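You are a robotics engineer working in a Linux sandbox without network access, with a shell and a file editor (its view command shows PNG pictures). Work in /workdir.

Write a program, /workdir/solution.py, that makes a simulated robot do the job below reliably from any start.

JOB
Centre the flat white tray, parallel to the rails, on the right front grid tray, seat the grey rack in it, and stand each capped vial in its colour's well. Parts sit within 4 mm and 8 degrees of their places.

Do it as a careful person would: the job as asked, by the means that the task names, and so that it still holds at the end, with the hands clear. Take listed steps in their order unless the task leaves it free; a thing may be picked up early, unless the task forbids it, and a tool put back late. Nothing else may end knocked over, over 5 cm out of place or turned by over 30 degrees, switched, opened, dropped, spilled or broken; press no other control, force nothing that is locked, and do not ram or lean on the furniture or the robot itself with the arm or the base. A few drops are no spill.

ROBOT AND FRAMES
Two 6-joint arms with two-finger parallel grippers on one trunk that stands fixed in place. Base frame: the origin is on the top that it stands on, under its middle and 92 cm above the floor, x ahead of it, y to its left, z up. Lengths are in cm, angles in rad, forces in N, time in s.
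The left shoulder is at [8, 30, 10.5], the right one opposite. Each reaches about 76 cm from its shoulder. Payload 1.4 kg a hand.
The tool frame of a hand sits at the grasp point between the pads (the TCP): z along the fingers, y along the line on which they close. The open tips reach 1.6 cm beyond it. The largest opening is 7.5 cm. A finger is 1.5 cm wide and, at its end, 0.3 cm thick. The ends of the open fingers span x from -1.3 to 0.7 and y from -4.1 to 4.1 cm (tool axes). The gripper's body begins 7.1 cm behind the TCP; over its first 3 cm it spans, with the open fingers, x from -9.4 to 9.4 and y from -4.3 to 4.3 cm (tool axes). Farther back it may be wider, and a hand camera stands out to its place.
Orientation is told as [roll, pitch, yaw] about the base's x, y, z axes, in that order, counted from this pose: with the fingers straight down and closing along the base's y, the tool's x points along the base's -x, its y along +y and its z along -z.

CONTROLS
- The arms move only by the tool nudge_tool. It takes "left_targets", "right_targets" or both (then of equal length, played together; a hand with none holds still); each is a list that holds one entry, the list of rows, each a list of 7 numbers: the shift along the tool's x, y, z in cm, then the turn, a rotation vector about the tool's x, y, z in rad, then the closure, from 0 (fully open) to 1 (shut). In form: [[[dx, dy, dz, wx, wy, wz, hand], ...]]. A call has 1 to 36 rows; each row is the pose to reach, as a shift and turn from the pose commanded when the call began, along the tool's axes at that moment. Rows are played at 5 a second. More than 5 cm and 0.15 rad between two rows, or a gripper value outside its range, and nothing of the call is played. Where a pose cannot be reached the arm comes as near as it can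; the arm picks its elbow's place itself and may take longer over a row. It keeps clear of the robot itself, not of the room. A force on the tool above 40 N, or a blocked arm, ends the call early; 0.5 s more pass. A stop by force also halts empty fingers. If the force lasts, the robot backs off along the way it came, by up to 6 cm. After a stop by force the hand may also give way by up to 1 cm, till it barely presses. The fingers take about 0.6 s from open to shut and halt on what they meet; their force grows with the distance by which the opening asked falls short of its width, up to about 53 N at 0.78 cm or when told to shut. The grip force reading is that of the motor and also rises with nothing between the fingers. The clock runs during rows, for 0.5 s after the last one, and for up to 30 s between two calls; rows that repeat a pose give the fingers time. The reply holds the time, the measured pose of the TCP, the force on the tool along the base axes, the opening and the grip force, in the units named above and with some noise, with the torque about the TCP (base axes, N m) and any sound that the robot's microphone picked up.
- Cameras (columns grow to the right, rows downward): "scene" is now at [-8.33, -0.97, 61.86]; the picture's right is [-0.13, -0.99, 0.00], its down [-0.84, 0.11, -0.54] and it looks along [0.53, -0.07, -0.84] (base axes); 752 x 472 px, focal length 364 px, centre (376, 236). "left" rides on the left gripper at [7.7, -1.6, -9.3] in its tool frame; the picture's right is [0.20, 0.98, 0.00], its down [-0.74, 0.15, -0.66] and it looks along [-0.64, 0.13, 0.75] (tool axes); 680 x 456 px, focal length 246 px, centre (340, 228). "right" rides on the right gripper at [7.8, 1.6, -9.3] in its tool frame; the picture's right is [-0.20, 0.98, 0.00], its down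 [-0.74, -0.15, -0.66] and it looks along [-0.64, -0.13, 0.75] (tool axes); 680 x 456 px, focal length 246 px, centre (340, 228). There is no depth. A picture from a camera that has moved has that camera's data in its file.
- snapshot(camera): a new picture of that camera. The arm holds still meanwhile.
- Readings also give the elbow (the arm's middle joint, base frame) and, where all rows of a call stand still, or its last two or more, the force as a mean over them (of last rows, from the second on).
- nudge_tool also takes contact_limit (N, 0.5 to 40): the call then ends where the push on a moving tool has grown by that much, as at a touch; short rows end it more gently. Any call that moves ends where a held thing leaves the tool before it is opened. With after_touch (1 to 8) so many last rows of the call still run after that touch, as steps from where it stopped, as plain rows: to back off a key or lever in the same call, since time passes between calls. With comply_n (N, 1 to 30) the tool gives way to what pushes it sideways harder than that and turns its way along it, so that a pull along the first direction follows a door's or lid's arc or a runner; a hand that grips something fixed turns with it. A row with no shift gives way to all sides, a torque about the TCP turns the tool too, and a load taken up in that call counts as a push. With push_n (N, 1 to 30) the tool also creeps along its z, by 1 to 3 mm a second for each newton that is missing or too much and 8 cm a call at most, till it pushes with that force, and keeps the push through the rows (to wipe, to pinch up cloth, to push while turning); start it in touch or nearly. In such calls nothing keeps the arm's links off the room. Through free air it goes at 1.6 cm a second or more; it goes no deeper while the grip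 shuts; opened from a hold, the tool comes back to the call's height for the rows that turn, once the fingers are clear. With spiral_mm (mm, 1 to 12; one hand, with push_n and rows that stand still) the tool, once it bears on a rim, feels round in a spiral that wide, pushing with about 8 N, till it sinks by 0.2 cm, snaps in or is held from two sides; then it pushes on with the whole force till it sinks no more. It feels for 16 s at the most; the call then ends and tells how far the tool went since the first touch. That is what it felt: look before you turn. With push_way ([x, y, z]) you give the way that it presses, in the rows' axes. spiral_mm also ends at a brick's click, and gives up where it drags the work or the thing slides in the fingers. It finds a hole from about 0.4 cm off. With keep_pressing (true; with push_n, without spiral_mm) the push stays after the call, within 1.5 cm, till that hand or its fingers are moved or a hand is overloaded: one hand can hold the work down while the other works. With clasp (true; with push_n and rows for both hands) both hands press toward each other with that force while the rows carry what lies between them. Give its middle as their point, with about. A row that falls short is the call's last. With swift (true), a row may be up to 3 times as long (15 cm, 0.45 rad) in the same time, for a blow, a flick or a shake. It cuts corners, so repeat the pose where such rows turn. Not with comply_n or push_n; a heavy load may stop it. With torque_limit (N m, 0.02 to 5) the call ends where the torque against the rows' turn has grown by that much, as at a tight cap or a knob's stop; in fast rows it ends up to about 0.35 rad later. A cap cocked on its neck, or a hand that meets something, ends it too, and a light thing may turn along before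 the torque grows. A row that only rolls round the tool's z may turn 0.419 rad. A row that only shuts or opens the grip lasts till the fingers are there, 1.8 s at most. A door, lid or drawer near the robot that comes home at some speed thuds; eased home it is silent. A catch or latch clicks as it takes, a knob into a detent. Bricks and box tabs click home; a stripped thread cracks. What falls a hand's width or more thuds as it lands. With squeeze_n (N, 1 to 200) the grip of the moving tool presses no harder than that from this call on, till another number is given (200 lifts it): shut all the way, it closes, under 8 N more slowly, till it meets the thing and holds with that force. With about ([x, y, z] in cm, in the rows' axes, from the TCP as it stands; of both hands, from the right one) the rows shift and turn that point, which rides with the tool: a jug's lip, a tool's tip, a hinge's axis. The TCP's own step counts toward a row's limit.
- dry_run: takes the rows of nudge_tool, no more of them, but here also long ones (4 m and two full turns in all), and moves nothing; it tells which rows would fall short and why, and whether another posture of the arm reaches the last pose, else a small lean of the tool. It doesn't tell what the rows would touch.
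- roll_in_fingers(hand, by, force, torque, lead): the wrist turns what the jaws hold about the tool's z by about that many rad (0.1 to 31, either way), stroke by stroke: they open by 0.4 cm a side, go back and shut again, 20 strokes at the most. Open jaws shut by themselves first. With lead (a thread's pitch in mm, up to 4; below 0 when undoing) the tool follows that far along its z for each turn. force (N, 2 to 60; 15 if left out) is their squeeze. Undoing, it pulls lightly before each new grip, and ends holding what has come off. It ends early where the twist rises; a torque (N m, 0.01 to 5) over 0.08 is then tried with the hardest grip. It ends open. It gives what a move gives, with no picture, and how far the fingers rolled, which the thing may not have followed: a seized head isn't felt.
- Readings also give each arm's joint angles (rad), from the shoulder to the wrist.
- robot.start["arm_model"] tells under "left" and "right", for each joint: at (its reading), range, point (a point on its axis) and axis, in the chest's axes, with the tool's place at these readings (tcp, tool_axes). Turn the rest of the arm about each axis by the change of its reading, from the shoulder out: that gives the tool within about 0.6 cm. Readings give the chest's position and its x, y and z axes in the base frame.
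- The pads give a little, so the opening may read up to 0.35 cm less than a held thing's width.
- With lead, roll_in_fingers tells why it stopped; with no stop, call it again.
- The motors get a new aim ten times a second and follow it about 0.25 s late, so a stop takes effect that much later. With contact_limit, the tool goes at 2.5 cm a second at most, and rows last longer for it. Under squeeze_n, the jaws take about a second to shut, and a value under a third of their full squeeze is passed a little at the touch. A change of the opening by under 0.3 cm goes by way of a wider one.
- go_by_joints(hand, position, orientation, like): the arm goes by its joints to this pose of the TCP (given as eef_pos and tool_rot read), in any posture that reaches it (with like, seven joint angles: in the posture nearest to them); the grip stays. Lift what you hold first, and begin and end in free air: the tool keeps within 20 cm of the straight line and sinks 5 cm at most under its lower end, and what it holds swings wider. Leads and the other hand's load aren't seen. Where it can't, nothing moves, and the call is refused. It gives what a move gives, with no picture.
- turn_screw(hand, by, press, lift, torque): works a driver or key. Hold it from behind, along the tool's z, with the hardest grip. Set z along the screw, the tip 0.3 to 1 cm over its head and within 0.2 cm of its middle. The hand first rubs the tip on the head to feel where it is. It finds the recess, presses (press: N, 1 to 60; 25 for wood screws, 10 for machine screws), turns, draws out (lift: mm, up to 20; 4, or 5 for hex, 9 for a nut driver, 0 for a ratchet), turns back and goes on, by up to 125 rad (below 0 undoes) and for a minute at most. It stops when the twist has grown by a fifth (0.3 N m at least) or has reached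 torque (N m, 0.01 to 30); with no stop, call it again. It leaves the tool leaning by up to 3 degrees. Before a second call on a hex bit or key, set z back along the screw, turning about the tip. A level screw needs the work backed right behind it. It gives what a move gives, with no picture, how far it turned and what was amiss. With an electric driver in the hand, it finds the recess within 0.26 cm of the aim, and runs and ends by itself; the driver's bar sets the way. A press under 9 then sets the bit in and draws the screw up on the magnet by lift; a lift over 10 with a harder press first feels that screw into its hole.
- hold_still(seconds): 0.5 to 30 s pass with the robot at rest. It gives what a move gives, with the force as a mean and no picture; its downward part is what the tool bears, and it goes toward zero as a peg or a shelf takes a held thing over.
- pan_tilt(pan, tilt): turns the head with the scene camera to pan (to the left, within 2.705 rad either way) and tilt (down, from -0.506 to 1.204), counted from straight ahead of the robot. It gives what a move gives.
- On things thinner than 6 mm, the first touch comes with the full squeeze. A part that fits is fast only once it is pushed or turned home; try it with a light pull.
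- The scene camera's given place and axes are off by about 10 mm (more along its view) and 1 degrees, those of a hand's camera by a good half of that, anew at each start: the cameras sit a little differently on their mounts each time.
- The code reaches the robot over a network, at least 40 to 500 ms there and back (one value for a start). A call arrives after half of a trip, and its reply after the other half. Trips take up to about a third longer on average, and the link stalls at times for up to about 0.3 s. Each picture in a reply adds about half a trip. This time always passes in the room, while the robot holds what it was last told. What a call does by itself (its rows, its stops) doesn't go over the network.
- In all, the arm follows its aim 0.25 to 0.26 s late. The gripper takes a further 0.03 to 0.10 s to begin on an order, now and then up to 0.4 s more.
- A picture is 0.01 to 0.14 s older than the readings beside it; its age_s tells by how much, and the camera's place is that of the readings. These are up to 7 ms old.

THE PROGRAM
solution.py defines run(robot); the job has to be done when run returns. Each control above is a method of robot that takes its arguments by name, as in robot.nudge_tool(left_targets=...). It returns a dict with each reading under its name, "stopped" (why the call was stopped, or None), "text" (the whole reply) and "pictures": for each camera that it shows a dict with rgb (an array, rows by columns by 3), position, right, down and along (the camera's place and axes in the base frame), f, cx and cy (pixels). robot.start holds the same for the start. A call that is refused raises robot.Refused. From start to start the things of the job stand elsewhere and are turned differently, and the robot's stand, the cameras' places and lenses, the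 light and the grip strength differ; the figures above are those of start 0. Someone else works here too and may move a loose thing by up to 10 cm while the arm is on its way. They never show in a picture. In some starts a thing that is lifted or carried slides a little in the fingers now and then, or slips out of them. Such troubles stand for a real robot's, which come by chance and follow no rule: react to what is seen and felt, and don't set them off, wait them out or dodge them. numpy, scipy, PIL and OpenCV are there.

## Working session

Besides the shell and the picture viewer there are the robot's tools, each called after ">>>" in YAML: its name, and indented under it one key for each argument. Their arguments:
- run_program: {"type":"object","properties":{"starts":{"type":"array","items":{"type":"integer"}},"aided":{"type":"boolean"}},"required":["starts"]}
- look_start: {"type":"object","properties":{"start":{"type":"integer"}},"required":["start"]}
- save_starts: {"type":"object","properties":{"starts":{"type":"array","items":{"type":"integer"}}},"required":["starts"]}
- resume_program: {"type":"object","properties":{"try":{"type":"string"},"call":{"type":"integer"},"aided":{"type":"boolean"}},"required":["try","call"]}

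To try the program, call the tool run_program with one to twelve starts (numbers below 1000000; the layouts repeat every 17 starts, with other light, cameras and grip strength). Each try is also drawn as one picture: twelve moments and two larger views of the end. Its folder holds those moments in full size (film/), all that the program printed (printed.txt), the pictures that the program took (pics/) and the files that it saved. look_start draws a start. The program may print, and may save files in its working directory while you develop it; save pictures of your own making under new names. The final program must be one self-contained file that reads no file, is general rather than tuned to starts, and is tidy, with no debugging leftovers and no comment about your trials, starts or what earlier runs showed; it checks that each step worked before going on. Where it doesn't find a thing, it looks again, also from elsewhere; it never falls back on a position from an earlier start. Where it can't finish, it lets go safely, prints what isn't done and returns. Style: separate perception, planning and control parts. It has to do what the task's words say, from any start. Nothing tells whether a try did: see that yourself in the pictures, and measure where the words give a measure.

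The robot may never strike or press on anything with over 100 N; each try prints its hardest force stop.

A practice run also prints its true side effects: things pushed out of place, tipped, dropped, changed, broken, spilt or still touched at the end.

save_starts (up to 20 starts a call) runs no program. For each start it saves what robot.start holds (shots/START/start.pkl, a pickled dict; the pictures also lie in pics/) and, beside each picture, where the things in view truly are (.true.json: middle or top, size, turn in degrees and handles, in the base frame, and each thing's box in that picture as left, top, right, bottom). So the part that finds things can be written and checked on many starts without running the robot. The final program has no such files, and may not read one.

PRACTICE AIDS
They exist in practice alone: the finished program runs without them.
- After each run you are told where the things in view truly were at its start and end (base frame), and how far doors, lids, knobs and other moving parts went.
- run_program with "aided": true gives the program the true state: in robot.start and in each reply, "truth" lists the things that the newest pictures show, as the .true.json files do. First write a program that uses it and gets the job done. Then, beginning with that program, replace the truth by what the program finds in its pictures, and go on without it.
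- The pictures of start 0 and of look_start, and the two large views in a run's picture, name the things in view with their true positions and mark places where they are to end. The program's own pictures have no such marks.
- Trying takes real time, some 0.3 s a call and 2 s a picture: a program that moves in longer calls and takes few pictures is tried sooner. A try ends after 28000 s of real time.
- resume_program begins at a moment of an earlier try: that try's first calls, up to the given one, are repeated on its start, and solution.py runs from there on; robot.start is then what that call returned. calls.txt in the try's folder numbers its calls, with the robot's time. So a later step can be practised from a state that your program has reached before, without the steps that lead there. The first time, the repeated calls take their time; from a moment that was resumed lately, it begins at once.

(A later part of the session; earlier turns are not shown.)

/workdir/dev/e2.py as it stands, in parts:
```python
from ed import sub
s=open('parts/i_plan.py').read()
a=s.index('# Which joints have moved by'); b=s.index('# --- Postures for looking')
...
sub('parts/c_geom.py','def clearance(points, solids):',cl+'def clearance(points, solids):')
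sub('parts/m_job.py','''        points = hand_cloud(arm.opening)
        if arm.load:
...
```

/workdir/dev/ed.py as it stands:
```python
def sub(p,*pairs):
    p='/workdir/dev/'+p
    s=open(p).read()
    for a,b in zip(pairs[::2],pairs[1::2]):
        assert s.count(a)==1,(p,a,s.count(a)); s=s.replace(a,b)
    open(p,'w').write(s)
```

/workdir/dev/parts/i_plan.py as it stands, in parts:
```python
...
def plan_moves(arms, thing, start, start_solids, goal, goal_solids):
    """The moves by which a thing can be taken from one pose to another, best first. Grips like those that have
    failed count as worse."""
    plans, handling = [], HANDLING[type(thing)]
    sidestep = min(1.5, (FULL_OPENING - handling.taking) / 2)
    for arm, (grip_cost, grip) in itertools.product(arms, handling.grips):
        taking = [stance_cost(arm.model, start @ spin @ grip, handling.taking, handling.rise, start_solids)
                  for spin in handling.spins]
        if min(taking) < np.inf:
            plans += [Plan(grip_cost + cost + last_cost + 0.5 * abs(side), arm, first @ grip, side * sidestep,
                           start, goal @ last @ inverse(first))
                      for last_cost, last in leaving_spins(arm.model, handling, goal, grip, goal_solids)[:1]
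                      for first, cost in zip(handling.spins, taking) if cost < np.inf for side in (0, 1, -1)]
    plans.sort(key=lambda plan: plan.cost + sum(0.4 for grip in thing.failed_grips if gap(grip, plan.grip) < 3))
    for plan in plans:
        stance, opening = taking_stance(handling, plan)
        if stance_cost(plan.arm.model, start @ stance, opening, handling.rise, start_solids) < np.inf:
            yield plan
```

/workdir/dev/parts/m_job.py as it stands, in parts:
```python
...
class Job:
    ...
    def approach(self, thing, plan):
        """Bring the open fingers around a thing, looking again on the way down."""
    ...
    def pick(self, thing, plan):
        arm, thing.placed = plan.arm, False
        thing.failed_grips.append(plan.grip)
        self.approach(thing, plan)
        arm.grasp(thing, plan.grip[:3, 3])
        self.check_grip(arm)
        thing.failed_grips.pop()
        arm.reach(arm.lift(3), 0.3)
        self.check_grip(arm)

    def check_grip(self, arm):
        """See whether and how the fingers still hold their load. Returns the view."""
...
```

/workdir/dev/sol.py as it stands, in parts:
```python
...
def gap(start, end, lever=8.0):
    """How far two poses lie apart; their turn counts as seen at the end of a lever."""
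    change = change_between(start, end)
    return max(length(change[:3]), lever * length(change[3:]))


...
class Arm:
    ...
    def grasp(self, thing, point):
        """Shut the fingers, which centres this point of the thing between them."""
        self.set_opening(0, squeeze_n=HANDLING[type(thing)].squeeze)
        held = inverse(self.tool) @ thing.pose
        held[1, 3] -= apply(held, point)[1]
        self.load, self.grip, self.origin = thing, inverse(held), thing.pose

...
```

```bash
cd /workdir && cat dev/rec.py; cat runs/024_start49/printed.txt | head -30; grep -v -i "vial" runs/024_start49/trace.txt | cut -c1-220 | head -90
```

```text
# ---- development only ----
import pickle, sys, time, traceback
np.set_printoptions(precision=2, suppress=True, linewidth=200)
class Recorder:
    def __init__(self, robot):
        self._robot, self.start, self.Refused, self.calls, self.truth = robot, robot.start, robot.Refused, [], {}
        self._keep(robot.start); self.pics = 0; self.t0 = time.time()
    def _keep(self, reply):
        for t in reply.get("truth") or []:
            self.truth[t["name"].split()[0].split("-")[0]] = dict(t, call=len(self.calls))
    def __getattr__(self, name):
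        def call(**kw):
            if len(self.calls) > 1800 or time.time() - self.t0 > 5400: raise RuntimeError("dev guard")
            try:
                reply = getattr(self._robot, name)(**kw)
            except self.Refused as e:
                self.calls.append((name, kw, str(e))); raise
            slim = dict(reply); slim["pictures"] = {k: {a: b for a, b in v.items() if a != "rgb"} for k, v in (reply.get("pictures") or {}).items()}
            self.calls.append((name, kw, slim)); self._keep(reply)
            return reply
        return call
    def save(self):
        pickle.dump((self.start, self.calls), open("log.pkl", "wb"))
_run = run
def run(robot):
    robot = Recorder(robot); out = open("trace.txt", "w")
    def say(*a): print(len(robot.calls), *" ".join(map(str, a)).split(), file=out, flush=True)
    def key(t): return {"white": "flat"}.get(t.name.split()[0], t.name.split()[0])
    def true(t):
        e, g = robot.truth.get(key(t)), robot.truth.get("central")
        return e and g and "T %s z%s f%s y%d t%s" % (np.array(e["centre"][:2]) - g["centre"][:2], e["centre"][2], e["foot_top_z"][0], e["yaw"] + 90, e["tilt"])
    def d(T): c = change_between(np.eye(4), T); return np.r_[c[:3], np.degrees(c[3:])]
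    def wrap(cls, name, after=None, before=None):
        f = getattr(cls, name, None)
        if f is None: return
        def g(self, *a, **k):
                if before: say(name, *before(self, *a, **k))
            r = f(self, *a, **k)
                if after: say("  " + name, *after(r, self, *a, **k))
            return r
        setattr(cls, name, g)
    last = {}
    for c in (Tray, Rack, Vial):
        def w(f=c.fit):
            def g(s, *a, **k): r = f(s, *a, **k); last[r.pose.tobytes()] = (r.agreeing, round(r.share, 2)); last[0] = max(last.get(0, (0, 0)), (r.agreeing, round(r.share, 2))); return r
            return g
        c.fit = w()
    def show(t): b = last.pop(0, 0); return (t.name.split()[0], d(t.pose), last.get(t.pose.tobytes()) or ("none", b), true(t))
    wrap(Station, "track", lambda r, s, v, t, *a: (r, *show(t)))
    wrap(Station, "locate", lambda r, s, v, t, *a: (r, *show(t)))
    wrap(Station, "follow_held", lambda r, s, v, t, tool, grip: (*show(t), "SLID" * int(gap(t.pose, tool @ inverse(grip), 3) > 0.3)))
    wrap(Station, "judge", lambda r, s, v, t: (t.name, t.placed))
    wrap(Station, "fit", lambda r, s, *a, **k: ("grid", r is not None and d(r.pose)))
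    wrap(Arm, "reach", lambda r, s, T, tol: (tol, change_between(T, s.tool)[:3]))
    wrap(Arm, "lower", lambda r, s, T, *a: (r, change_between(T, s.tool)[:3], "z", T[2, 3].round(2), robot.calls[-1][2][s.hand + "_wrist_force"]))
    wrap(Arm, "allows", lambda r, s, *a: None if r else ("NOT", sys._getframe(2).f_code.co_name, sys._getframe(3).f_code.co_name))
    wrap(Arm, "grasp", lambda r, s, *a: (s.width,))
    wrap(ArmModel, "learn", lambda r, s, *a: (r.round(1), s.errors[:3], np.degrees(s.errors[3:12]).round(1)))
    def desc(T): y = yaw_of(T); return "%d/%d" % (round(np.degrees(y)), round(np.degrees(turn_vector(FINGERS_DOWN @ turn(-y * UP) @ T[:3, :3])[1])))
    wrap(Job, "pick", before=lambda s, t, p: (p.arm.hand, t.name, desc(t.pose @ p.grip), p.grip[:2, 3], p.aside, round(p.cost, 1), "===="))
    wrap(Job, "carry", lambda r, s, arm, *a: (desc(arm.tool),))
    wrap(Job, "set_down", before=lambda s, arm, T: (d(T), "----"))
    wrap(Job, "search", before=lambda s, t: (t.name,))
    import builtins
    def log_print(*a, **k):
        if "file" not in k: say("!!!!", *a); a = (len(robot.calls), *a)
        builtins.print(*a, **k)
    globals()["print"] = log_print; Job.attempt.__globals__["print"] = log_print
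    try: _run(robot)
    except Exception: traceback.print_exc(limit=-4)
    robot.save()
266 Setback: the right arm did not get there: stopped in row 20 (right hand): the held thing left the tool; the commanded pose is now the measured one
35 learn [ 0.5 1.5 1.3 0.8 0.8 1.4 0.6 25.1 0.6] [ 0.41 -0.36 -0.07] [-0.1 -1.2 0.1 -0.2 0.6 0.9 1.6 -1.4 2.5]
35 learn [0.5 1.2 1.4 0.8 1. 1.5 0.5 0.8 0.5] [ 0.44 -0.44 -0.12] [-0.1 -1.2 0. -0.2 0.4 1. 1.7 -1.4 2.6]
65 learn [0.8 1.6 0.7 0.4 3.4 1.2 1.6] [ 1.17 -0.83 0.01] [-0.1 -0.6 -0.2 -0.5 0.3 1.3 3.4 -1. -3.3]
65 learn [1.3 1.6 1.9 1.1 0.7 3.3 1.1 1.5] [ 1.15 -0.89 0.16] [-0.2 -0.7 -0.1 -0.5 0.5 1.7 3.1 -1.1 -3.2]
65 search white tray
78 pick right white tray -90/-10 [-3.67 0.14] 0.0 1.7 ====
81 locate True white [ -0.18 -29.82 0.18 -0.55 0.04 0.14] (97, 0.67) T [ -0.3 -29.4] z0.9 f0.0 y0 t0
83 reach 0.12 [ 0.02 -0.06 0.16]
84 track True white [ -0.51 -29.82 -0.09 0.01 -0.02 -0.01] (91, 0.61) T [ -0.3 -29.4] z0.9 f0.0 y0 t0
92 lower True [-0.1 0.17 0.29] z 2.06 [1.5, -1.6, 2.9]
93 track True white [ -0.41 -29.82 0.06 -0.51 -0.22 0.16] (80, 0.58) T [ -0.3 -29.4] z0.9 f0.0 y0 t0
94 grasp 2.09
95 follow_held white [ -0.42 -29.86 0.04 -1.51 0.04 -0.12] (78, 0.57) T [ -0.3 -29.4] z0.9 f0.0 y0 t0
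101 reach 0.3 [ 0.04 -0.05 0.33]
102 follow_held white [ -0.39 -29.92 3.36 -1.52 0.17 -0.16] (81, 0.59) T [ -0.4 -29.5] z4.1 f3.2 y0 t0
106 follow_held white [-0.15 0.11 5.16 0.33 0.19 0.03] (80, 0.58) T [0.1 0.3] z6.0 f4.7 y0 t1
106 carry -90/-8
107 follow_held white [-0.15 0.11 5.16 0.4 0.2 0.04] (78, 0.57) T [0.1 0.3] z6.0 f4.7 y0 t1
107 fit grid [-0.14 0.12 0.15 -0.35 -0.1 -0.05]
111 reach 0.15 [-0.09 0.06 0.24]
112 follow_held white [-0.22 0.21 3.8 -0.46 -0.29 0.22] (83, 0.6) T [0. 0.4] z4.7 f3.6 y0 t1
112 fit grid False
122 reach 0.08 [-0.03 -0.07 -0. ]
124 lower True [ 0.06 -0.08 0.21] z 5.13 [-0.2, -0.1, -2.6]
126 lower True [ 0.15 -0.1 0.23] z 4.93 [-0.4, 1.0, -1.6]
134 fit grid [ 0.06 -0.16 -0.01 -0.28 -0.23 -0.2 ]
134 locate True white [ 0.37 0.07 2.8 -0.08 -0.47 -0.08] (317, 0.9) T [0.3 0. ] z3.7 f2.8 y0 t0
134 judge white tray False
136 pick right white tray -90/0 [3.67 0. ] 0.0 1.3 ====
139 locate True white [ 0.56 -0.11 2.75 -0.32 -0.63 -0.22] (132, 0.68) T [0.3 0. ] z3.7 f2.8 y0 t0
141 reach 0.12 [-0.02 -0.04 -0.17]
142 track True white [ 0.4 -0.11 2.77 -0.39 -0.64 0.01] (116, 0.68) T [0.3 0. ] z3.7 f2.8 y0 t0
146 lower True [0. 0.01 0.21] z 4.86 [1.3, -0.9, 0.3]
147 track True white [ 0.36 -0.11 2.78 -0.3 -0.49 0.09] (100, 0.61) T [0.3 0. ] z3.7 f2.8 y0 t0
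147 fit grid False
148 grasp 2.12
149 follow_held white [ 0.33 0.07 2.77 -0.54 -0.73 0.03] (59, 0.46) T [0.5 0.1] z3.7 f2.8 y0 t0
155 reach 0.3 [-0.02 0.07 -0.37]
156 follow_held white [ 0.31 0.13 5.4 -0.64 -0.61 0.13] (62, 0.48) T [0.4 0.1] z6.3 f5.4 y0 t0
160 follow_held white [-0.03 0.05 5.21 0.02 -0.08 -0.11] (64, 0.5) T [0.1 0. ] z6.1 f5.0 y0 t1
160 carry -90/0
161 follow_held white [-0.03 0.05 5.21 0.05 -0.08 -0.11] (58, 0.45) T [0.1 0. ] z6.1 f5.0 y0 t1
161 fit grid False
165 reach 0.15 [ 0.03 0.01 -0.03]
166 follow_held white [ 0.03 0.01 3.37 -0.1 0.05 -0.07] (64, 0.5) T [0.1 0. ] z4.3 f3.2 y0 t1
166 fit grid False
174 reach 0.08 [-0.04 0.07 -0.05]
176 lower True [ 0.12 -0.1 0.23] z 5.06 [0.5, 0.4, -3.8]
182 lower True [ 0.17 -0.19 0.25] z 4.86 [1.2, 0.7, -0.3]
189 fit grid [ 0.08 -0.06 -0.07 -0.08 -0.03 -0. ]
189 locate True white [ 0.29 -0.06 2.88 -0.07 -0.88 -0.03] (284, 0.81) T [0.3 0. ] z3.7 f2.8 y0 t0
189 judge white tray False
190 pick right white tray -90/0 [3.67 0. ] 0.0 1.1 ====
193 locate True white [ 0.51 -0.08 2.86 -0.36 -0.97 -0.05] (132, 0.69) T [0.3 0. ] z3.7 f2.8 y0 t0
197 reach 0.12 [-0.03 -0.06 -0.1 ]
198 track True white [ 0.36 -0.08 2.82 -0.39 -0.97 0.14] (110, 0.65) T [0.3 0. ] z3.7 f2.8 y0 t0
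202 lower True [ 0.05 -0. 0.19] z 4.94 [2.3, -1.2, -0.1]
203 track True white [ 0.32 -0.08 2.83 -0.33 -0.84 0.21] (103, 0.64) T [0.3 0. ] z3.7 f2.8 y0 t0
203 fit grid False
204 grasp 2.12
205 follow_held white [ 0.38 -0.06 2.81 -0.51 -1.21 0.15] (59, 0.46) T [0.5 0. ] z3.7 f2.8 y0 t0
211 reach 0.3 [ 0.04 0.1 -0.18]
212 follow_held white [ 0.42 0.04 5.61 -0.4 -1.52 0.26] (69, 0.54) T [0.5 0. ] z6.5 f5.5 y0 t1
216 follow_held white [ 0.01 0.06 5.46 -0.2 -0.6 -0.06] (55, 0.43) T [0.2 0.1] z6.3 f5.3 y0 t1
216 carry -90/0
217 follow_held white [ 0.02 0.06 5.45 -0.17 -0.67 -0.07] (57, 0.45) T [0.2 0.1] z6.3 f5.3 y0 t1
217 fit grid False
223 reach 0.15 [ 0.05 -0. -0.1 ]
224 follow_held white [ 0.06 0.02 3.33 -0. 0.45 -0.33] (72, 0.57) T [0.3 0. ] z4.1 f3.0 y0 t1
224 fit grid False
228 reach 0.08 [-0.01 -0.06 0.02]
230 lower True [ 0.12 -0.1 0.12] z 5.06 [2.9, -0.8, 0.1]
236 lower True [ 0.12 -0.09 0.25] z 4.86 [2.4, 0.7, 2.9]
243 fit grid [ 0.07 -0.02 -0.05 -0.22 -0.08 0.02]
243 locate True white [ 0.2 -0.09 2.83 0.2 -0.58 0.33] (298, 0.85) T [ 0.2 -0.1] z3.7 f2.8 y0 t0
243 judge white tray True
245 pick right grey rack -69/0 [0. 0.] 0.0 0.0 ====
248 locate True grey [-28.04 -13.83 0.15 -0.56 -0.16 20.7 ] (270, 1.0) T [-27.9 -13.7] z1.2 f0.0 y21 t0
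250 reach 0.12 [-0. -0.05 0.11]
251 track True grey [-28.11 -13.72 0.18 -0.61 -0.21 20.65] (266, 1.0) T [-27.9 -13.7] z1.2 f0.0 y21 t0
255 lower True [-0. 0.06 -0.06] z 2.78 [0.0, 0.1, -0.3]
256 track True grey [-28.2 -13.67 0.2 -0.62 -0.24 20.68] (267, 1.0) T [-27.9 -13.7] z1.2 f0.0 y21 t0
257 grasp 4.68
258 follow_held grey [-28.12 -13.65 0.2 -0.71 -0.28 20.67] (253, 0.95) T [-27.9 -13.7] z1.2 f0.0 y21 t0
262 reach 0.3 [-0.09 -0.04 -0.37]
263 follow_held grey [-28.23 -13.68 2.83 -0.69 0.04 20.55] (254, 0.95) T [-28. -13.7] z3.9 f2.6 y21 t0
266 !!!! Setback: the right arm did not get there: stopped in row 20 (right hand): the held thing left the tool; the commanded pose is now the measured one
269 search grey rack
277 fit grid [ 0.08 -0.02 0.01 -0.22 -0.16 -0.05]
277 locate True white [ 0.21 -0.1 2.8 0.3 -0.57 0.4 ] (309, 0.88) T [ 0.2 -0.1] z3.7 f2.8 y0 t0
```

```bash
cd /workdir/dev && cat parts/d_view.py parts/e_grid.py
```

```text
# ======================================================================================================
# Perception
# ======================================================================================================

def sample(image, pixels):
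    """Interpolated values of an image at a two-dimensional array of pixels."""
    pixels = np.clip(pixels, -9999, 9999).astype(np.float32)
    return cv2.remap(image, pixels[..., 0], pixels[..., 1], cv2.INTER_LINEAR, borderMode=cv2.BORDER_REPLICATE)


def peaks(score, size, least):
    """Rows and columns of the local maxima of a score, best first."""
    found = np.argwhere((score >= cv2.dilate(score, np.ones((size, size)))) & (score > least))
    return found[np.argsort(-score[tuple(found.T)])]


class View:
    """A picture and the pose of its camera."""

    def __init__(self, picture):
        self.rgb = cv2.GaussianBlur(np.asarray(picture["rgb"], np.float32), (0, 0), 0.6)
        self.grey = self.rgb.mean(2)
        lit = (self.grey > 70) & (self.rgb.max(2) < 245)
        if lit.any():
            cast = np.median(self.rgb[lit] / self.grey[lit, None], 0)
            self.rgb = np.minimum(self.rgb / cast, 255 / cast.max())
        self.hsv = cv2.cvtColor(self.rgb, cv2.COLOR_RGB2HSV)
        self.chroma = self.hsv[..., 1] * self.hsv[..., 2]
        self.gripper, self.covered = [], np.zeros(self.grey.shape, np.uint8)
        self.camera = pose(picture["position"], true_axes([picture["right"], picture["down"], picture["along"]]))
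        self.focal = picture["f"]
        self.centre = np.array([picture["cx"], picture["cy"]]) - 0.5

    @property
    def eye(self):
        return self.camera[:3, 3]

    def tint(self, colour):
        """How far each pixel departs from grey toward this colour."""
        return self.rgb @ np.cos(np.radians(HUES[colour] - np.array([0, 120, 240]))).astype(np.float32)

    def vivid(self):
        return self.chroma > np.clip(0.27 * self.hsv[..., 2], 24, 40)

    def coloured(self, colour):
        slack = 15 if HUES[colour] < 90 else 21
        return self.vivid() & (abs(wrapped(self.hsv[..., 0] - HUES[colour], 360)) < slack)

    def project(self, points):
        local = apply(inverse(self.camera), points)
        return local[..., :2] / np.maximum(local[..., 2:], 0.05) * self.focal + self.centre

    def rays(self, pixels):
        slopes = (np.asarray(pixels, float) - self.centre) / self.focal
        return unit(np.concatenate([slopes, np.ones_like(slopes[..., :1])], -1) @ self.camera[:3, :3].T)

    def on_level(self, pixels, height, frame=np.eye(4)):
        """Where the rays through these pixels meet the plane z = height of a frame, in that frame."""
        eye, rays = apply(inverse(frame), self.eye), self.rays(pixels) @ frame[:3, :3]
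        return eye + rays * (height - eye[2]) / np.minimum(rays[..., 2:], -0.01)

    def frames(self, pixels, margin):
        """Which pixels lie in the picture."""
        return ((pixels >= margin) & (pixels < np.array(self.grey.shape[::-1]) - margin)).all(-1)

    def hides(self, points, bodies):
        """Which points lie in or behind one of the convex bodies, each given by its corners."""
        hidden = np.zeros(len(points), bool)
        for faces in (ConvexHull(corners).equations for corners in bodies):
            rates = (points - self.eye) @ faces[:, :3].T + 1e-12
            shares = (0.12 - faces @ np.r_[self.eye, 1]) / rates
            hidden |= np.where(rates < 0, shares, 0).max(1) < np.where(rates > 0, shares, 1).min(1)
        return hidden

    def shows(self, points, bodies=()):
        """Which points lie in the picture, hidden neither by the gripper nor by these bodies."""
        return self.frames(self.project(points), 4) & ~self.hides(points, self.gripper + list(bodies))

    def set_gripper(self, bodies):
        self.gripper, self.covered = bodies, np.zeros_like(self.covered)
        for corners in bodies:
            ahead = corners[(corners - self.eye) @ self.camera[:3, 2] > 0.5]
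            cv2.fillConvexPoly(self.covered, cv2.convexHull(self.project(ahead).round().astype(np.int32)), 1)
        self.covered = cv2.dilate(self.covered, np.ones((7, 7)))

    def move_by(self, frame):
        self.camera, self.gripper = frame @ self.camera, [apply(frame, corners) for corners in self.gripper]

    def from_above(self, image, frame, half, cell):
        """An image of this view laid on the xy plane of a frame, where it is valid, and the points of its cells."""
        x, y = np.meshgrid(np.arange(-half[0], half[0], cell), np.arange(-half[1], half[1], cell), indexing="ij")
        points = apply(frame, np.stack([x, y, np.zeros_like(x)], -1))
        pixels = self.project(points)
        valid = self.frames(pixels, 0) & (sample(self.covered, pixels) == 0)
        return sample(image.astype(np.float32), pixels), valid, points


def outline(points, along, brighter):
    """Samples of an edge. Each is three points: on the edge, a little along it, a little to its brighter side."""
    return np.stack(np.broadcast_arrays(points, points + 0.02 * along, points + 0.02 * brighter), -2).reshape(-1, 3, 3)


def circles(centres, radius, count, outward=1):
    ways = compass(count)
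    return outline(np.reshape(centres, (-1, 1, 3)) + radius * ways, np.cross(UP, ways), outward * ways)


def edge_profiles(image, pixels, reach):
    """Cuts across a projected outline: its normals, the offsets along them, and the image's values there."""
    along = unit(pixels[:, 1] - pixels[:, 0])
    normals = np.c_[along[:, 1], -along[:, 0]]
    normals *= np.where(((pixels[:, 2] - pixels[:, 0]) * normals).sum(1) < 0, -1, 1)[:, None]
    offsets = np.arange(-reach - 1.5, reach + 1.6, 0.5)
    return normals, offsets, sample(image, pixels[:, :1] + normals[:, None] * offsets[:, None])


def steepest_rise(offsets, profiles):
    """For each profile the offset and height of its clearest rise, favouring those near the middle. In colour, a
    change of any kind counts as a rise."""
    rise = profiles[:, 4:] - profiles[:, :-4]
    rise = rise if rise.ndim == 2 else length(rise)
    before, here, after, offsets = rise[:, :-2], rise[:, 1:-1], rise[:, 2:], offsets[3:-3]
    heights = np.where((here >= before) & (here > after), here, 0)
    best = np.arange(len(here)), (heights * (1 - 0.5 * (offsets / offsets[-1]) ** 2)).argmax(1)
    bend = np.minimum(before[best] + after[best] - 2 * here[best], -1e-6)
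    return offsets[best[1]] + np.clip(0.25 * (before[best] - after[best]) / bend, -0.25, 0.25), heights[best]


Edges = namedtuple("Edges", "points pixels normals sought")
Fit = namedtuple("Fit", "pose information agreeing share")

# A pose, by how much it may be shifted along and turned about the axes of a frame that rides on it, and within how
# many pixels its edges are sought in each round.
Belief = namedtuple("Belief", "pose spread about reaches", defaults=[np.eye(4), (7.5, 4.5, 2.5, 2)])
NEAR_REACHES, FAR_REACHES = (4, 2.5, 2), (14, 8, 4, 2.5, 2)


def find_edges(view, image, model, frame, reach, least, bodies=()):
    """Match a model's outline at this pose to rises in an image within reach pixels, except behind the bodies."""
    model = model[view.shows(apply(frame, model[:, 0]), bodies)]
    if not len(model):
        return Edges(np.zeros((0, 3)), np.zeros((0, 2)), np.zeros((0, 2)), 0)
    pixels = view.project(apply(frame, model))
    normals, offsets, profiles = edge_profiles(image, pixels, reach)
    shifts, heights = steepest_rise(offsets, profiles)
    found = heights > least
    return Edges(model[found, 0], (pixels[:, 0] + normals * shifts[:, None])[found], normals[found], len(model))


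def joined(groups):
    points, pixels, normals, sought = zip(*groups)
    return Edges(np.concatenate(points), np.concatenate(pixels), np.concatenate(normals), sum(sought))


def misses(view, edges, frame):
    """By how many pixels the model at this pose misses its edges."""
    return ((view.project(apply(frame, edges.points)) - edges.pixels) * edges.normals).sum(1)


def fit_pose(view, edges_at, belief):
    """Refine a belief on the edges that edges_at(pose, reach) finds."""
    def frame(x):
        return belief.pose @ belief.about @ offset(x) @ inverse(belief.about)

    change = np.zeros(6)
    for reach in belief.reaches:
        edges = edges_at(frame(change), reach)
        change, information = solve(lambda x: misses(view, edges, frame(x)), change, belief.spread, robust=0.3 * reach)
    agreeing = int((abs(misses(view, edges, frame(change))) < 0.9).sum())
    return Fit(frame(change), information, agreeing, agreeing / max(edges.sought, 1))


def resting(shift, yaw):
    """The spread of the pose of a thing that rests on a level support."""
    return np.array([shift, shift, 0.1, 0.006, 0.006, yaw])


def loose(shift, angle):
    return np.repeat([shift, angle], 3)


# --- Grid trays ---------------------------------------------------------------------------------------

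def grid_template(cell):
    """How a grid tray looks from above."""
    x, y = np.meshgrid(*[np.arange(-(half // cell), half // cell + 1) * cell for half in GRID_HALF], indexing="ij")
    to_hole = length(np.stack([x, y], -1)[:, :, None] - GRID_HOLES[:, :2]).min(-1)
    notches = (abs(x) > 9.9) & (abs(y) < 2.8) | (abs(y) > 10.1) & (abs(x) < 3.3)
    return cv2.GaussianBlur(((to_hole > GRID_HOLE_RADIUS) & ~notches).astype(np.float32), (0, 0), 0.3 / cell)


def find_grids(view, cell=0.2):
    """Rough poses of the empty grid trays, in the robot's frame: the right front one first, or none at all."""
    template = grid_template(cell)

    def search(yaw):
        image, _, points = view.from_above(view.grey, flat_pose(55, 0, GRID_TOP, yaw), (42, 75), cell)
        score = cv2.matchTemplate(image, template, cv2.TM_CCOEFF_NORMED)
        return [(score[tuple(at)], flat_pose(*points[tuple(at + np.array(template.shape) // 2)][:2], 0, yaw))
                for at in peaks(score, int(36 / cell), 0.4)]

    def merit(yaw):
        return sum(score for score, _ in search(yaw)[:2])

    yaw = max(np.radians(np.arange(-30, 31, 3)), key=merit)
    yaw = max(yaw + np.radians(np.arange(-2, 2.1, 0.5)), key=merit)
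    grids = [grid for _, grid in search(yaw)]
    places = np.reshape([turn(-yaw * UP) @ grid[:3, 3] for grid in grids], (-1, 3))
    front = [i for i, place in enumerate(places) if place[0] < places[:, 0].min() + GRID_HALF[0]]
    if len(front) < 2:
        return []
    distances = length(places - places[min(front, key=lambda i: places[i, 1])])
    return [grids[i] for i in np.argsort(distances) if distances[i] < 40]


def hole_marks(view, cell=0.15):
    """Pixels of what looks like the middle of a grid tray's hole, nearest to the camera first."""
    image, valid, points = view.from_above(view.grey, pose(GRID_TOP * UP), (38, 38), cell)
    x, y = np.mgrid[-12:13, -12:13] * cell
    disc = cv2.GaussianBlur((np.hypot(x, y) > GRID_HOLE_RADIUS).astype(np.float32), (0, 0), 1.2)
    score = np.pad(cv2.matchTemplate(image, disc, cv2.TM_CCOEFF_NORMED), 12)
    lightest, darkest = cv2.dilate(image, np.ones((21, 21))), cv2.erode(image, np.ones((21, 21)))
    score *= (cv2.erode(valid.astype(np.uint8), np.ones((11, 11))) > 0) & (lightest > 100) & (lightest - darkest > 25)
    marks = points[tuple(peaks(score, 15, 0.55).T)]
    marks = marks[np.argsort(length(marks - view.eye))]
    return view.project(marks[length(marks - view.eye) < 45])


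def match_holes(view, grids, spread):
    """The pose of the station, within spread of where it is believed, that lays the most holes on marks."""
    holes = np.concatenate([apply(grid, GRID_HOLES) for grid in grids])
    marks = hole_marks(view)
    seen = view.on_level(marks, GRID_TOP)

    def distances(frame):
        return length(view.on_level(marks, GRID_TOP, frame)[:, None] - holes)

    def lattice_from(seed):
        change = np.r_[seed - holes[length(holes - seed).argmin()], 0, 0, 0]
        for radius, slack in ((5.5, 1.1), (11, 0.9), (60, 0.8), (60, 0.4)):
            apart = distances(offset(change))
            used = (apart.min(1) < slack) & (length(seen - seed) < radius)
            matched = holes[apart.argmin(1)[used]]
            change, _ = solve(lambda x: (view.project(apply(offset(x), matched)) - marks[used]).ravel() / 2,
                              change, spread, 2)
        return offset(change)

    def merit(frame):
        near = holes[length(apply(frame, holes) - view.eye) < 42]
        edges = find_edges(view, view.grey, circles(near, GRID_HOLE_RADIUS, 12), frame, 2.5, 12)
        return len(edges.points) - 0.6 * edges.sought - 2 * np.square(change_between(np.eye(4), frame) / spread).sum()

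    in_lattice = (abs(length(seen[:, None] - seen) - GRID_PITCH[:2].mean()) < 0.9).sum(1) > 2
    seeds = seen[in_lattice & (distances(np.eye(4)).min(1) < 3)][:18:3]
    lattice = max(map(lattice_from, seeds), key=lambda frame: (distances(frame) < 0.4).sum(), default=np.eye(4))
    return max((lattice @ pose(GRID_PITCH * (i, j, 0)) for i in range(-3, 4) for j in range(-3, 4)), key=merit)


def fit_grids(view, grids, believed, spread, play, bodies=()):
    """Fit the station's pose to the grid trays' holes, while each further grid tray may shift by about play.
    Returns the fit, or None where too few holes show, and the grid trays' poses in the station."""
    spread = np.r_[spread, np.tile([play, play, play / 30], len(grids) - 1)]
    unknowns = np.zeros(len(spread))

    def layout(x):
        return grids[:1] + [grid @ flat_pose(dx, dy, 0, yaw) for grid, (dx, dy, yaw) in zip(grids[1:], x[6:].reshape(-1, 3))]

    def frames(x):
        return [moved(believed, x[:6]) @ grid for grid in layout(x)]

    def residuals(x):
        return np.concatenate([misses(view, edges, frame) for edges, frame in zip(groups, frames(x))])

    distances = [length(apply(frame, GRID_HOLES) - view.eye) for frame in frames(unknowns)]
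    models = [circles(GRID_HOLES[far < max(1.6 * np.min(distances), 32)], GRID_HOLE_RADIUS, 16) for far in distances]
    for reach in (4.5, 3, 2, 1.5):
        groups = [find_edges(view, view.grey, model, frame, reach, 10, bodies)
                  for model, frame in zip(models, frames(unknowns))]
        unknowns, information = solve(residuals, unknowns, spread, robust=0.3 * reach)
    agreeing = int((abs(residuals(unknowns)) < 0.9).sum())
    others = information[6:, 6:] + np.diag(spread[6:] ** -2.0)
    information = information[:6, :6] - information[:6, 6:] @ np.linalg.solve(others, information[6:, :6])
    fit = Fit(moved(believed, unknowns[:6]), information, agreeing, agreeing / max(joined(groups).sought, 1))
    return (fit, layout(unknowns)) if agreeing > 45 and fit.share > 0.45 else (None, grids)
```

```bash
cd /workdir/dev && cat parts/f_things.py
```

```text
# --- The hand's own fingers ---------------------------------------------------------------------------

def straight_edge(start, end, brighter, count):
    start, end = np.array(start, float), np.array(end, float)
    return outline(np.linspace(start, end, count + 2)[1:-1], unit(end - start), np.array(brighter, float))


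def open_fingers_outline():
    y = FULL_OPENING / 2 + 0.03
    finger = np.concatenate([
        straight_edge((0.72, y + 0.23, 1.6), (0.87, y + 0.64, -1.31), (0, 1, 0), 10),
        straight_edge((0.87, y + 0.64, -1.31), (1.07, y + 2.155, -5.4), (0, 1, 0), 20),
        straight_edge((0.72, y, 1.6), (0.72, y + 0.23, 1.6), UP, 3),
        straight_edge((0.72, y, 1.6), (-0.6, y, 1.6), UP, 5),
        straight_edge((-1.776, y, 0), (-4.172, y, -3.5), (-1, 0, 1), 25)])
    return np.concatenate([finger, finger * (1, -1, 1)]) - 0.08 * UP


def find_mount(views, nominal):
    """A hand camera's true pose in the tool frame, from the open fingers' outline in several pictures, or None."""
    view, image, model = views[0], np.mean([view.grey for view in views], 0), open_fingers_outline()
    tool = view.camera @ inverse(nominal)
    view.set_gripper([])

    def contrast(shift):
        profiles = edge_profiles(image, view.project(apply(tool, model[::2] + shift)), 4)[2]
        return np.tanh((profiles[:, -1] - profiles[:, 0]) / 30).mean()

    shift = np.zeros(3)
    for step, count in ((0.3, 8), (0.1, 4)):
        shift = max(shift + step * np.array(list(itertools.product(range(-count, count + 1), repeat=3))), key=contrast)
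    fit = fit_pose(view, lambda frame, reach: find_edges(view, image, model, frame, reach, 8),
                   Belief(tool @ pose(shift), loose(0.6, 0.012)))
    return inverse(fit.pose) @ view.camera if fit.share > 0.6 else None


# --- White tray ---------------------------------------------------------------------------------------

def tray_outline(eye):
    """The tray's edges that show from this point of its frame: the rim's outside and the walls facing the eye."""
    steps = [(TRAY_HALF, 0.02, TRAY_TOP - 0.03, -1), (TRAY_INNER_HALF, 0, TRAY_TOP - 0.03, 1),
             (TRAY_INNER_HALF, 0, TRAY_LEDGE, -1), (TRAY_POCKET_HALF, 0, TRAY_LEDGE, 1),
             (TRAY_POCKET_HALF, 0, TRAY_FLOOR, -1)]
    lines = []
    for (half, inset, height, brighter), axis, sign in itertools.product(steps, (0, 1), (-1, 1)):
        out, along = sign * np.eye(3)[axis], np.eye(3)[1 - axis] * (half[1 - axis] - 0.7)
        middle = out * (half[axis] - inset) + height * UP
        line = straight_edge(middle - along, middle + along, brighter * out, 14 if axis else 36)
        lines.append(line if half is TRAY_HALF else line[unit(eye - line[:, 0]) @ out < -0.25])
    return np.concatenate(lines)


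def fit_tray(view, belief, bodies):
    def edges_at(frame, reach):
        return find_edges(view, view.grey, tray_outline(apply(inverse(frame), view.eye)), frame, reach, 7, bodies)

    return fit_pose(view, edges_at, belief)


def tray_guesses(view, centre, half, yaws, cell=0.25):
    """Level poses around a point at which the picture shows a plain bright oblong of the tray's size, best first."""
    def mean_over(image, size, shift=(0, 0)):
        blurred = cv2.blur(image, (int(size[1] / cell) | 1, int(size[0] / cell) | 1))
        return np.roll(blurred, (-round(shift[0] / cell), -round(shift[1] / cell)), (0, 1))

    (a, b), guesses = TRAY_HALF, []
    for yaw in yaws:
        image, valid, points = view.from_above(view.grey, raised(flat_pose(*centre, yaw), TRAY_TOP),
                                               (half + a, half + b), cell)
        valid = cv2.erode(valid.astype(np.float32), np.ones((5, 5)))
        across, along = [np.tanh((np.roll(image, -2, axis) - np.roll(image, 2, axis)) / 40) * valid for axis in (0, 1)]
        score = sum(-sign * (0.3 * mean_over(across, (0, 2 * b - 2), (sign * a, 0))
                             + 0.2 * mean_over(along, (2 * a - 2, 0), (0, sign * b))) for sign in (-1, 1))
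        score -= mean_over((image < 110) * valid + abs(along), (2 * a - 1, 2 * b - 6))
        guesses += [(score[tuple(at)], flat_pose(*points[tuple(at)][:2], centre[2], yaw))
                    for at in peaks(score, 9, 0.1)[:2]]
    return [guess for _, guess in sorted(guesses, key=lambda entry: -entry[0])[:4]]


# --- Rack ---------------------------------------------------------------------------------------------

def fit_rack(view, belief, bodies):
    rings = [(view.tint(colour), np.r_[circles(well, RING_RADII[0], 24), circles(well, RING_RADII[1], 32, -1)])
             for colour, well in WELLS.items()]

    def edges_at(frame, reach):
        return joined(find_edges(view, tint, ring, frame, reach, 12, bodies) for tint, ring in rings)

    return fit_pose(view, edges_at, belief)


def rack_guesses(view, centre, half, cell=0.2):
    """The level pose around a point, if any, at which the picture shows the row of coloured rings."""
    radius = np.hypot(*np.mgrid[-12:13, -12:13]) * cell
    ring, hole = (radius > RING_RADII[0]) & (radius < RING_RADII[1]), radius < 0.9
    kernel = (ring / ring.sum() - 0.4 * hole / hole.sum()).astype(np.float32)
    responses = {}
    for colour in HUES:
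        image, valid, points = view.from_above(view.coloured(colour), pose(centre + RACK_TOP * UP), (half + 14,) * 2, cell)
        responses[colour] = cv2.filter2D(image * valid, -1, kernel)
    yaws = np.radians(np.arange(-180, 180, 1.5))
    ways = np.c_[-np.sin(yaws), np.cos(yaws)]
    best, best_score = [], 1.2
    for colour, response in responses.items():
        for at in peaks(response, 11, 0.3)[:3]:
            middles = at - ways * WELLS[colour][1] / cell
            score = sum(sample(responses[other], (middles + ways * well[1] / cell)[None, :, ::-1])[0]
                        for other, well in WELLS.items())
            if score.max() > best_score:
                place = points[0, 0, :2] + cell * middles[score.argmax()]
                best, best_score = [flat_pose(*place, centre[2], yaws[score.argmax()])], score.max()
    return best


# --- Vials --------------------------------------------------------------------------------------------

def rims(drum, eye, count):
    """Of a drum's two rims as seen from a point: what shows of them, and the part of that on its silhouette."""
    ways = np.tile(compass(count), (2, 1))
    both = circles([drum.low * UP, drum.high * UP], drum.radius, count, -1)
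    side_shows = ((eye - both[:, 0]) * ways).sum(1) > 0
    face_shows = np.repeat([eye[2] < drum.low, eye[2] > drum.high], count)
    return both[side_shows | face_shows], both[side_shows != face_shows]


def fit_vial(view, colour, belief, bodies):
    """Fit a vial, first by its cap's colour and then by all its rims."""
    tint, tones = view.tint(colour), 16 * np.sqrt(view.rgb + 10)

    def edges_at(frame, reach):
        eye = apply(inverse(frame), view.eye)
        groups = [find_edges(view, tint, rims(CAP, eye, 40)[1], frame, reach, 6, bodies)]
        if reach < 5:
            head, crimp = apply(frame, cylinder(CAP.radius, CRIMP.low, CAP.high)), rims(CRIMP, eye, 28)[0]
            groups += [find_edges(view, tones, crimp[crimp[:, 0, 2] < CRIMP.high], frame, reach, 7, bodies),
                       find_edges(view, tones, rims(CAKE, eye, 28)[0], frame, reach, 7, [head, *bodies])]
        return joined(groups)

    fit = fit_pose(view, edges_at, belief)
    return fit if cap_agrees(view, colour, fit.pose, bodies) else fit._replace(agreeing=0, share=0.0)


def cap_agrees(view, colour, vial, bodies):
    """Whether what shows of the top of a vial's cap, away from the hand's shadow, has this colour."""
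    top = apply(vial, 0.55 * CAP.radius * compass(8) + CAP.high * UP)
    top = top[view.shows(top, bodies) & (unit(view.eye - top) @ vial[:3, 2] > 0.25) & (length(view.eye - top) > 14)]
    columns, rows = view.project(top).round().astype(int).T
    return 2 * view.coloured(colour)[rows, columns].sum() >= len(top)


Patch = namedtuple("Patch", "place span area hue chroma")


def patches(view, mask, height):
    """A mask's patches, with the place, the widest span and the level area that they would have at this height."""
    _, labels, stats, middles = cv2.connectedComponentsWithStats(mask.astype(np.uint8))
    found = []
    for label in 1 + np.flatnonzero(stats[1:, 4] >= 8):
        place, beside, below = view.on_level(middles[label] + [[0, 0], [1, 0], [0, 1]], height)
        rays = view.rays(cv2.convexHull(cv2.findNonZero((labels == label).astype(np.uint8))).reshape(-1, 2))
        found.append(Patch(place, length(rays - rays[:, None]).max() * length(place - view.eye),
                           stats[label, 4] * length(np.cross(beside - place, below - place)),
                           np.median(wrapped(view.hsv[..., 0][labels == label] - 150, 360)) + 150,
                           np.median(view.chroma[labels == label])))
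    return found


def cap_places(view, colour, height, rack):
    """Where a cap of this colour may be at this height. The rack's rings have the same colours."""
    caps = [patch.place for patch in patches(view, view.coloured(colour), height)
            if 0.7 < patch.span / (2 * CAP.radius) < 1.35]
    over_rack = view.on_level(view.project(np.reshape(caps, (-1, 3))), RACK_TOP, rack)
    return list(itertools.compress(caps, length(over_rack - WELLS[colour]) > RING_RADII[1] + 0.3))


def lying(cap, yaw):
    """The pose of a vial that lies on its side with its cap at this point."""
    return flat_pose(*cap, yaw) @ pose((-CAP_MIDDLE, 0, 0), turn((0, np.pi / 2, 0)))


def over_bench(x, y):
    return BENCH_X[0] < x < -GRID_HALF[0] and BENCH_Y[0] < y < BENCH_Y[1]


def find_caps(view, bodies):
    """Poses of the vials that stand on the bench beside these bodies, by colour, from an overview."""
    caps = [patch for patch in patches(view, view.vivid(), CAP_MIDDLE) if 1.2 < patch.area < 10
            and patch.chroma > 40 and over_bench(*patch.place[:2])
            and view.shows(view.on_level(view.project([patch.place]), 0), bodies)]
    off_hue = np.reshape([abs(cap.hue - hue) for cap in caps for hue in HUES.values()], (-1, len(HUES)))
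    doubt = np.reshape([0.1 * abs(cap.place[1] - 10) + 2 * abs(cap.area - 5) + 600 / cap.chroma for cap in caps], (-1, 1))
    pairs = zip(*linear_sum_assignment(np.where(off_hue < 20, off_hue + doubt, 100)))
    return {list(HUES)[j]: pose(caps[i].place - CAP_MIDDLE * UP) for i, j in pairs if off_hue[i, j] < 20}
```

```bash
cd /workdir && sed -n '90,150p' runs/024_start49/trace.txt | cut -c1-200; echo ...; grep -E "white|grey" runs/024_start49/trace.txt | tail -12 | cut -c1-200
```

```text
277 fit grid [ 0.08 -0.02 0.01 -0.22 -0.16 -0.05]
277 locate True white [ 0.21 -0.1 2.8 0.3 -0.57 0.4 ] (309, 0.88) T [ 0.2 -0.1] z3.7 f2.8 y0 t0
277 judge white tray True
278 pick right grey rack -81/-1 [0. 0.] 0.0 0.0 ====
281 locate True grey [-16.51 -6.24 0.57 -0.87 -5.99 8.7 ] (270, 1.0) T [-16.5 -6.2] z1.6 f0.0 y9 t6
283 reach 0.12 [ 0.08 -0.03 0.1 ]
284 track True grey [-16.65 -6.16 0.61 -0.85 -5.92 8.7 ] (266, 1.0) T [-16.5 -6.2] z1.6 f0.0 y9 t6
288 lower True [ 0.07 -0.06 0.04] z 3.19 [1.1, -1.2, 0.6]
289 track True grey [-16.73 -6.16 0.63 -0.86 -5.89 8.65] (266, 1.0) T [-16.5 -6.2] z1.6 f0.0 y9 t6
290 grasp 4.68
291 follow_held grey [-16.61 -6.12 0.64 -0.98 -5.79 8.44] (266, 1.0) T [-16.4 -6.2] z1.6 f0.0 y8 t5
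295 reach 0.3 [-0.17 -0.04 -0.34]
296 follow_held grey [-16.81 -6.17 3.3 -1.12 -5.04 8.26] (266, 1.0) T [-16.7 -6.3] z4.3 f2.7 y8 t5
300 follow_held grey [ 0.18 -0.11 6.4 0.4 -0.44 0.66] (266, 1.0) T [ 0.2 -0.2] z7.4 f6.0 y1 t1
300 carry -89/1
301 follow_held grey [ 0.18 -0.11 6.4 0.39 -0.43 0.66] (266, 1.0) T [ 0.2 -0.2] z7.4 f6.0 y1 t1
301 fit grid [-0.03 0.04 0.15 -0.22 0.07 -0.1 ]
303 reach 0.15 [ 0.02 -0.1 -0.07]
304 follow_held grey [ 0.21 -0.15 4.57 0.19 -0.75 0.51] (266, 1.0) T [ 0.3 -0.2] z5.6 f4.3 y1 t1
304 fit grid [-0.13 0.04 0.1 -0.31 -0.08 -0.03]
308 reach 0.08 [-0.03 0.06 -0. ]
310 lower True [ 0.1 -0.02 0.22] z 5.98 [0.9, -0.6, -1.9]
316 lower True [0.13 0.06 0.27] z 5.78 [3.0, -1.0, 3.2]
323 fit grid [ 0.06 -0.03 -0.03 -0.15 -0.13 -0. ]
323 locate True white [ 0.2 -0.1 2.91 0.25 -1.08 0.39] (150, 0.91) T [ 0.2 -0.1] z3.7 f2.8 y0 t0
323 judge white tray True
323 locate True grey [ 0.31 -0.11 3.44 0.19 -0.2 0.66] (327, 0.97) T [ 0.3 -0.1] z4.5 f3.3 y1 t0
323 judge grey rack True
325 pick right red vial 0/-10 [-0.14 0. ] 0.0 0.0 ====
328 locate True red [-26.98 30.05 -0.14 0.03 -0.1 -0.07] (76, 0.88) T [-26.9 29.9] z2.6 f0.0 y-29 t0
332 reach 0.12 [-0. -0.03 -0.02]
333 track True red [-26.96 29.92 -0.25 0.05 -0.21 0. ] (67, 0.74) T [-26.9 29.9] z2.6 f0.0 y-29 t0
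337 lower True [0.06 0.02 0.01] z 3.5 [0.6, 0.8, 0.8]
338 track True red [-26.9 29.77 -0.13 0.13 -0.42 -0. ] (65, 0.69) T [-26.9 29.9] z2.6 f0.0 y-29 t0
339 grasp 2.37
340 follow_held red [-26.88 29.94 -0.12 0.13 -0.99 0. ] (55, 0.66) T [-26.9 30. ] z2.6 f0.0 y-30 t0
344 reach 0.3 [-0.02 -0.1 -0.17]
345 follow_held red [-26.94 29.82 2.72 -0.17 -0.49 -0.03] (62, 0.75) T [-26.9 29.8] z5.5 f2.9 y-30 t1
349 follow_held red [ 0.34 11.13 8.54 -0. -0.86 0.34] (60, 0.72) T [ 0.2 11. ] z11.3 f8.7 y-30 t0
349 carry 0/-10
350 follow_held red [ 0.33 11.13 8.55 -0. -0.82 0.34] (61, 0.73) T [ 0.2 11. ] z11.3 f8.7 y-30 t0
350 track True grey [ 0.34 0.02 3.35 0.04 -0.53 0.7 ] (322, 1.0) T [ 0.3 -0.1] z4.5 f3.3 y1 t0
354 reach 0.15 [-0.01 0.06 -0.05]
355 follow_held red [ 0.2 11.33 6.32 0.05 -0.92 1.02] (65, 0.78) T [ 0.1 11.2] z9.1 f6.4 y-29 t0
355 track True grey [ 0.25 -0.01 3.37 -0.08 -0.68 0.63] (303, 1.0) T [ 0.3 -0.1] z4.5 f3.3 y1 t0
359 reach 0.08 [-0.02 0.03 0.01]
365 lower False [-0.23 -0.04 0.6 ] z 8.45 [0.3, 0.0, 7.6]
368 follow_held red [-0.42 11.12 6.76 0.16 -0.45 0.63] (69, 0.83) T [-0.5 11.1] z9.5 f6.8 y-29 t1
368 track True grey [ 0.25 -0.07 3.36 -0.01 -0.75 0.62] (313, 1.0) T [ 0.3 -0.1] z4.5 f3.3 y1 t0
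370 reach 0.15 [ 0.1 -0.09 -0.15]
371 follow_held red [ 0.21 11.09 6.25 -0.05 -0.71 0.59] (65, 0.78) T [ 0.1 11.1] z8.9 f6.3 y-29 t1
371 track True grey [ 0.26 -0.06 3.37 -0.04 -0.68 0.58] (309, 1.0) T [ 0.3 -0.1] z4.5 f3.3 y1 t0
379 reach 0.08 [ 0.04 -0.06 0.18]
381 lower True [ 0.01 -0.01 0.12] z 8.46 [-0.2, -0.5, 1.0]
383 lower True [-0.03 -0.05 0.05] z 7.56 [3.1, 0.6, 3.0]
388 track True grey [ 0.27 -0.12 3.34 -0.02 -0.67 0.67] (316, 1.0) T [ 0.3 -0.1] z4.5 f3.3 y1 t0
388 locate True red [ 0.14 11.07 3.98 0.08 -0.49 0.49] (50, 0.94) T [ 0.1 11.1] z6.7 f4.1 y-30 t0
388 judge red vial True
390 pick right orange vial -45/0 [0. 0.] 0.0 3.4 ====
393 locate True orange [-29.62 6.68 0.02 0.03 -0.08 -0. ] (72, 0.86) T [-29.6 6.7] z2.6 f0.0 y-10 t0
397 reach 0.12 [-0.1 -0.02 -0.12]
...
637 locate True white [ 0.2 -0.13 2.96 0.16 -1.29 0.27] (120, 0.91) T [ 0.2 -0.1] z3.7 f2.8 y0 t0
637 judge white tray True
637 locate True grey [ 0.28 -0.13 3.49 0.03 -0.16 0.71] (221, 0.99) T [ 0.3 -0.1] z4.5 f3.3 y1 t0
637 judge grey rack True
644 locate True white [ 0.21 -0.08 2.96 0.08 -1.18 0.3 ] (108, 0.87) T [ 0.2 -0.1] z3.7 f2.8 y0 t0
644 judge white tray True
644 locate True grey [ 0.29 -0.09 3.48 0.16 -0.28 0.85] (213, 1.0) T [ 0.3 -0.1] z4.5 f3.3 y1 t0
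644 judge grey rack True
648 locate True white [ 0.21 -0.08 2.91 0.05 -1.21 0.29] (120, 0.93) T [ 0.2 -0.1] z3.7 f2.8 y0 t0
648 judge white tray True
648 locate True grey [ 0.3 -0.12 3.46 0.17 -0.43 0.84] (226, 1.0) T [ 0.3 -0.1] z4.5 f3.3 y1 t0
648 judge grey rack True
```

```bash
cd /workdir/dev && cp -r parts parts_v5 && cat ed.py && python - <<'E'
from ed import sub
sub('parts/m_job.py', '''        thing.failed_grips.append(plan.grip)
        self.approach(thing, plan)
        arm.grasp(thing, plan.grip[:3, 3])
        self.check_grip(arm)
        thing.failed_grips.pop()
''', '''        try:
            self.approach(thing, plan)
            arm.grasp(thing, plan.grip[:3, 3])
            self.check_grip(arm)
        except Trouble as trouble:
            thing.failed_grips.append((plan.grip, 3.0 if isinstance(trouble, OutOfReach) else 0.4))
            raise
''')
sub('parts/i_plan.py', '''sum(0.4 for grip in thing.failed_grips if gap(grip, plan.grip) < 3))''', '''sum(cost for grip, cost in thing.failed_grips if gap(grip, plan.grip) < 3))''')
E
bash build.sh; awk 'length>120{print FILENAME": "FNR": "length": "$0}' parts/*.py
```

```text
def sub(p,*pairs):
    p='/workdir/dev/'+p
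    s=open(p).read()
    for a,b in zip(pairs[::2],pairs[1::2]):
        assert s.count(a)==1,(p,a,s.count(a)); s=s.replace(a,b)
    open(p,'w').write(s)
parts/e_grid.py: 85: 125:         return grids[:1] + [grid @ flat_pose(dx, dy, 0, yaw) for grid, (dx, dy, yaw) in zip(grids[1:], x[6:].reshape(-1, 3))]
parts/f_things.py: 99: 123:         image, valid, points = view.from_above(view.coloured(colour), pose(centre + RACK_TOP * UP), (half + 14,) * 2, cell)
parts/f_things.py: 191: 122:     doubt = np.reshape([0.1 * abs(cap.place[1] - 10) + 2 * abs(cap.area - 5) + 600 / cap.chroma for cap in caps], (-1, 1))
parts/g_world.py: 142: 123:         on_grids = abs(x) < GRID_HALF[0] and -(TRAY_HALF if abs(x) < TRAY_HALF[0] else GRID_HALF)[1] < y < 3 * GRID_HALF[1]
parts/g_world.py: 145: 123:         return super().trusts(fit) and (over_bench(x, y) or on_grids) and (not sunk or length(to_wells[:, :2]).min() < 0.8)
parts/g_world.py: 148: 122:         return [cap for cap in cap_places(view, self.colour, centre[2], self.support.pose) if length(cap - centre) < half]
parts/h_model.py: 75: 121:             near = self.home + self.axes[:, 2] * (np.arctan2(y, x), 0, 0, 0, 0, wrapped(yaw_of(read) - np.arctan2(y, x)))
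parts/i_plan.py: 31: 123:     laid = [spot @ lying(VIAL_RADIUS * UP, yaw) @ pose(VIAL_TOP / 2 * UP) for spot in spots[:4] for yaw in (3.1, 3.7, 2.5)]
parts/i_plan.py: 122: 123:     postures = [model.joints_for(tool) for tool in tools if clearance(apply(tool, hand_cloud(FULL_OPENING)), solids) > 1.5]
parts/k_arm.py: 54: 123:             seen = [(joints, station.sighting(self.set_in_station(view, joints), mount, spread)) for view, joints in looks]
```

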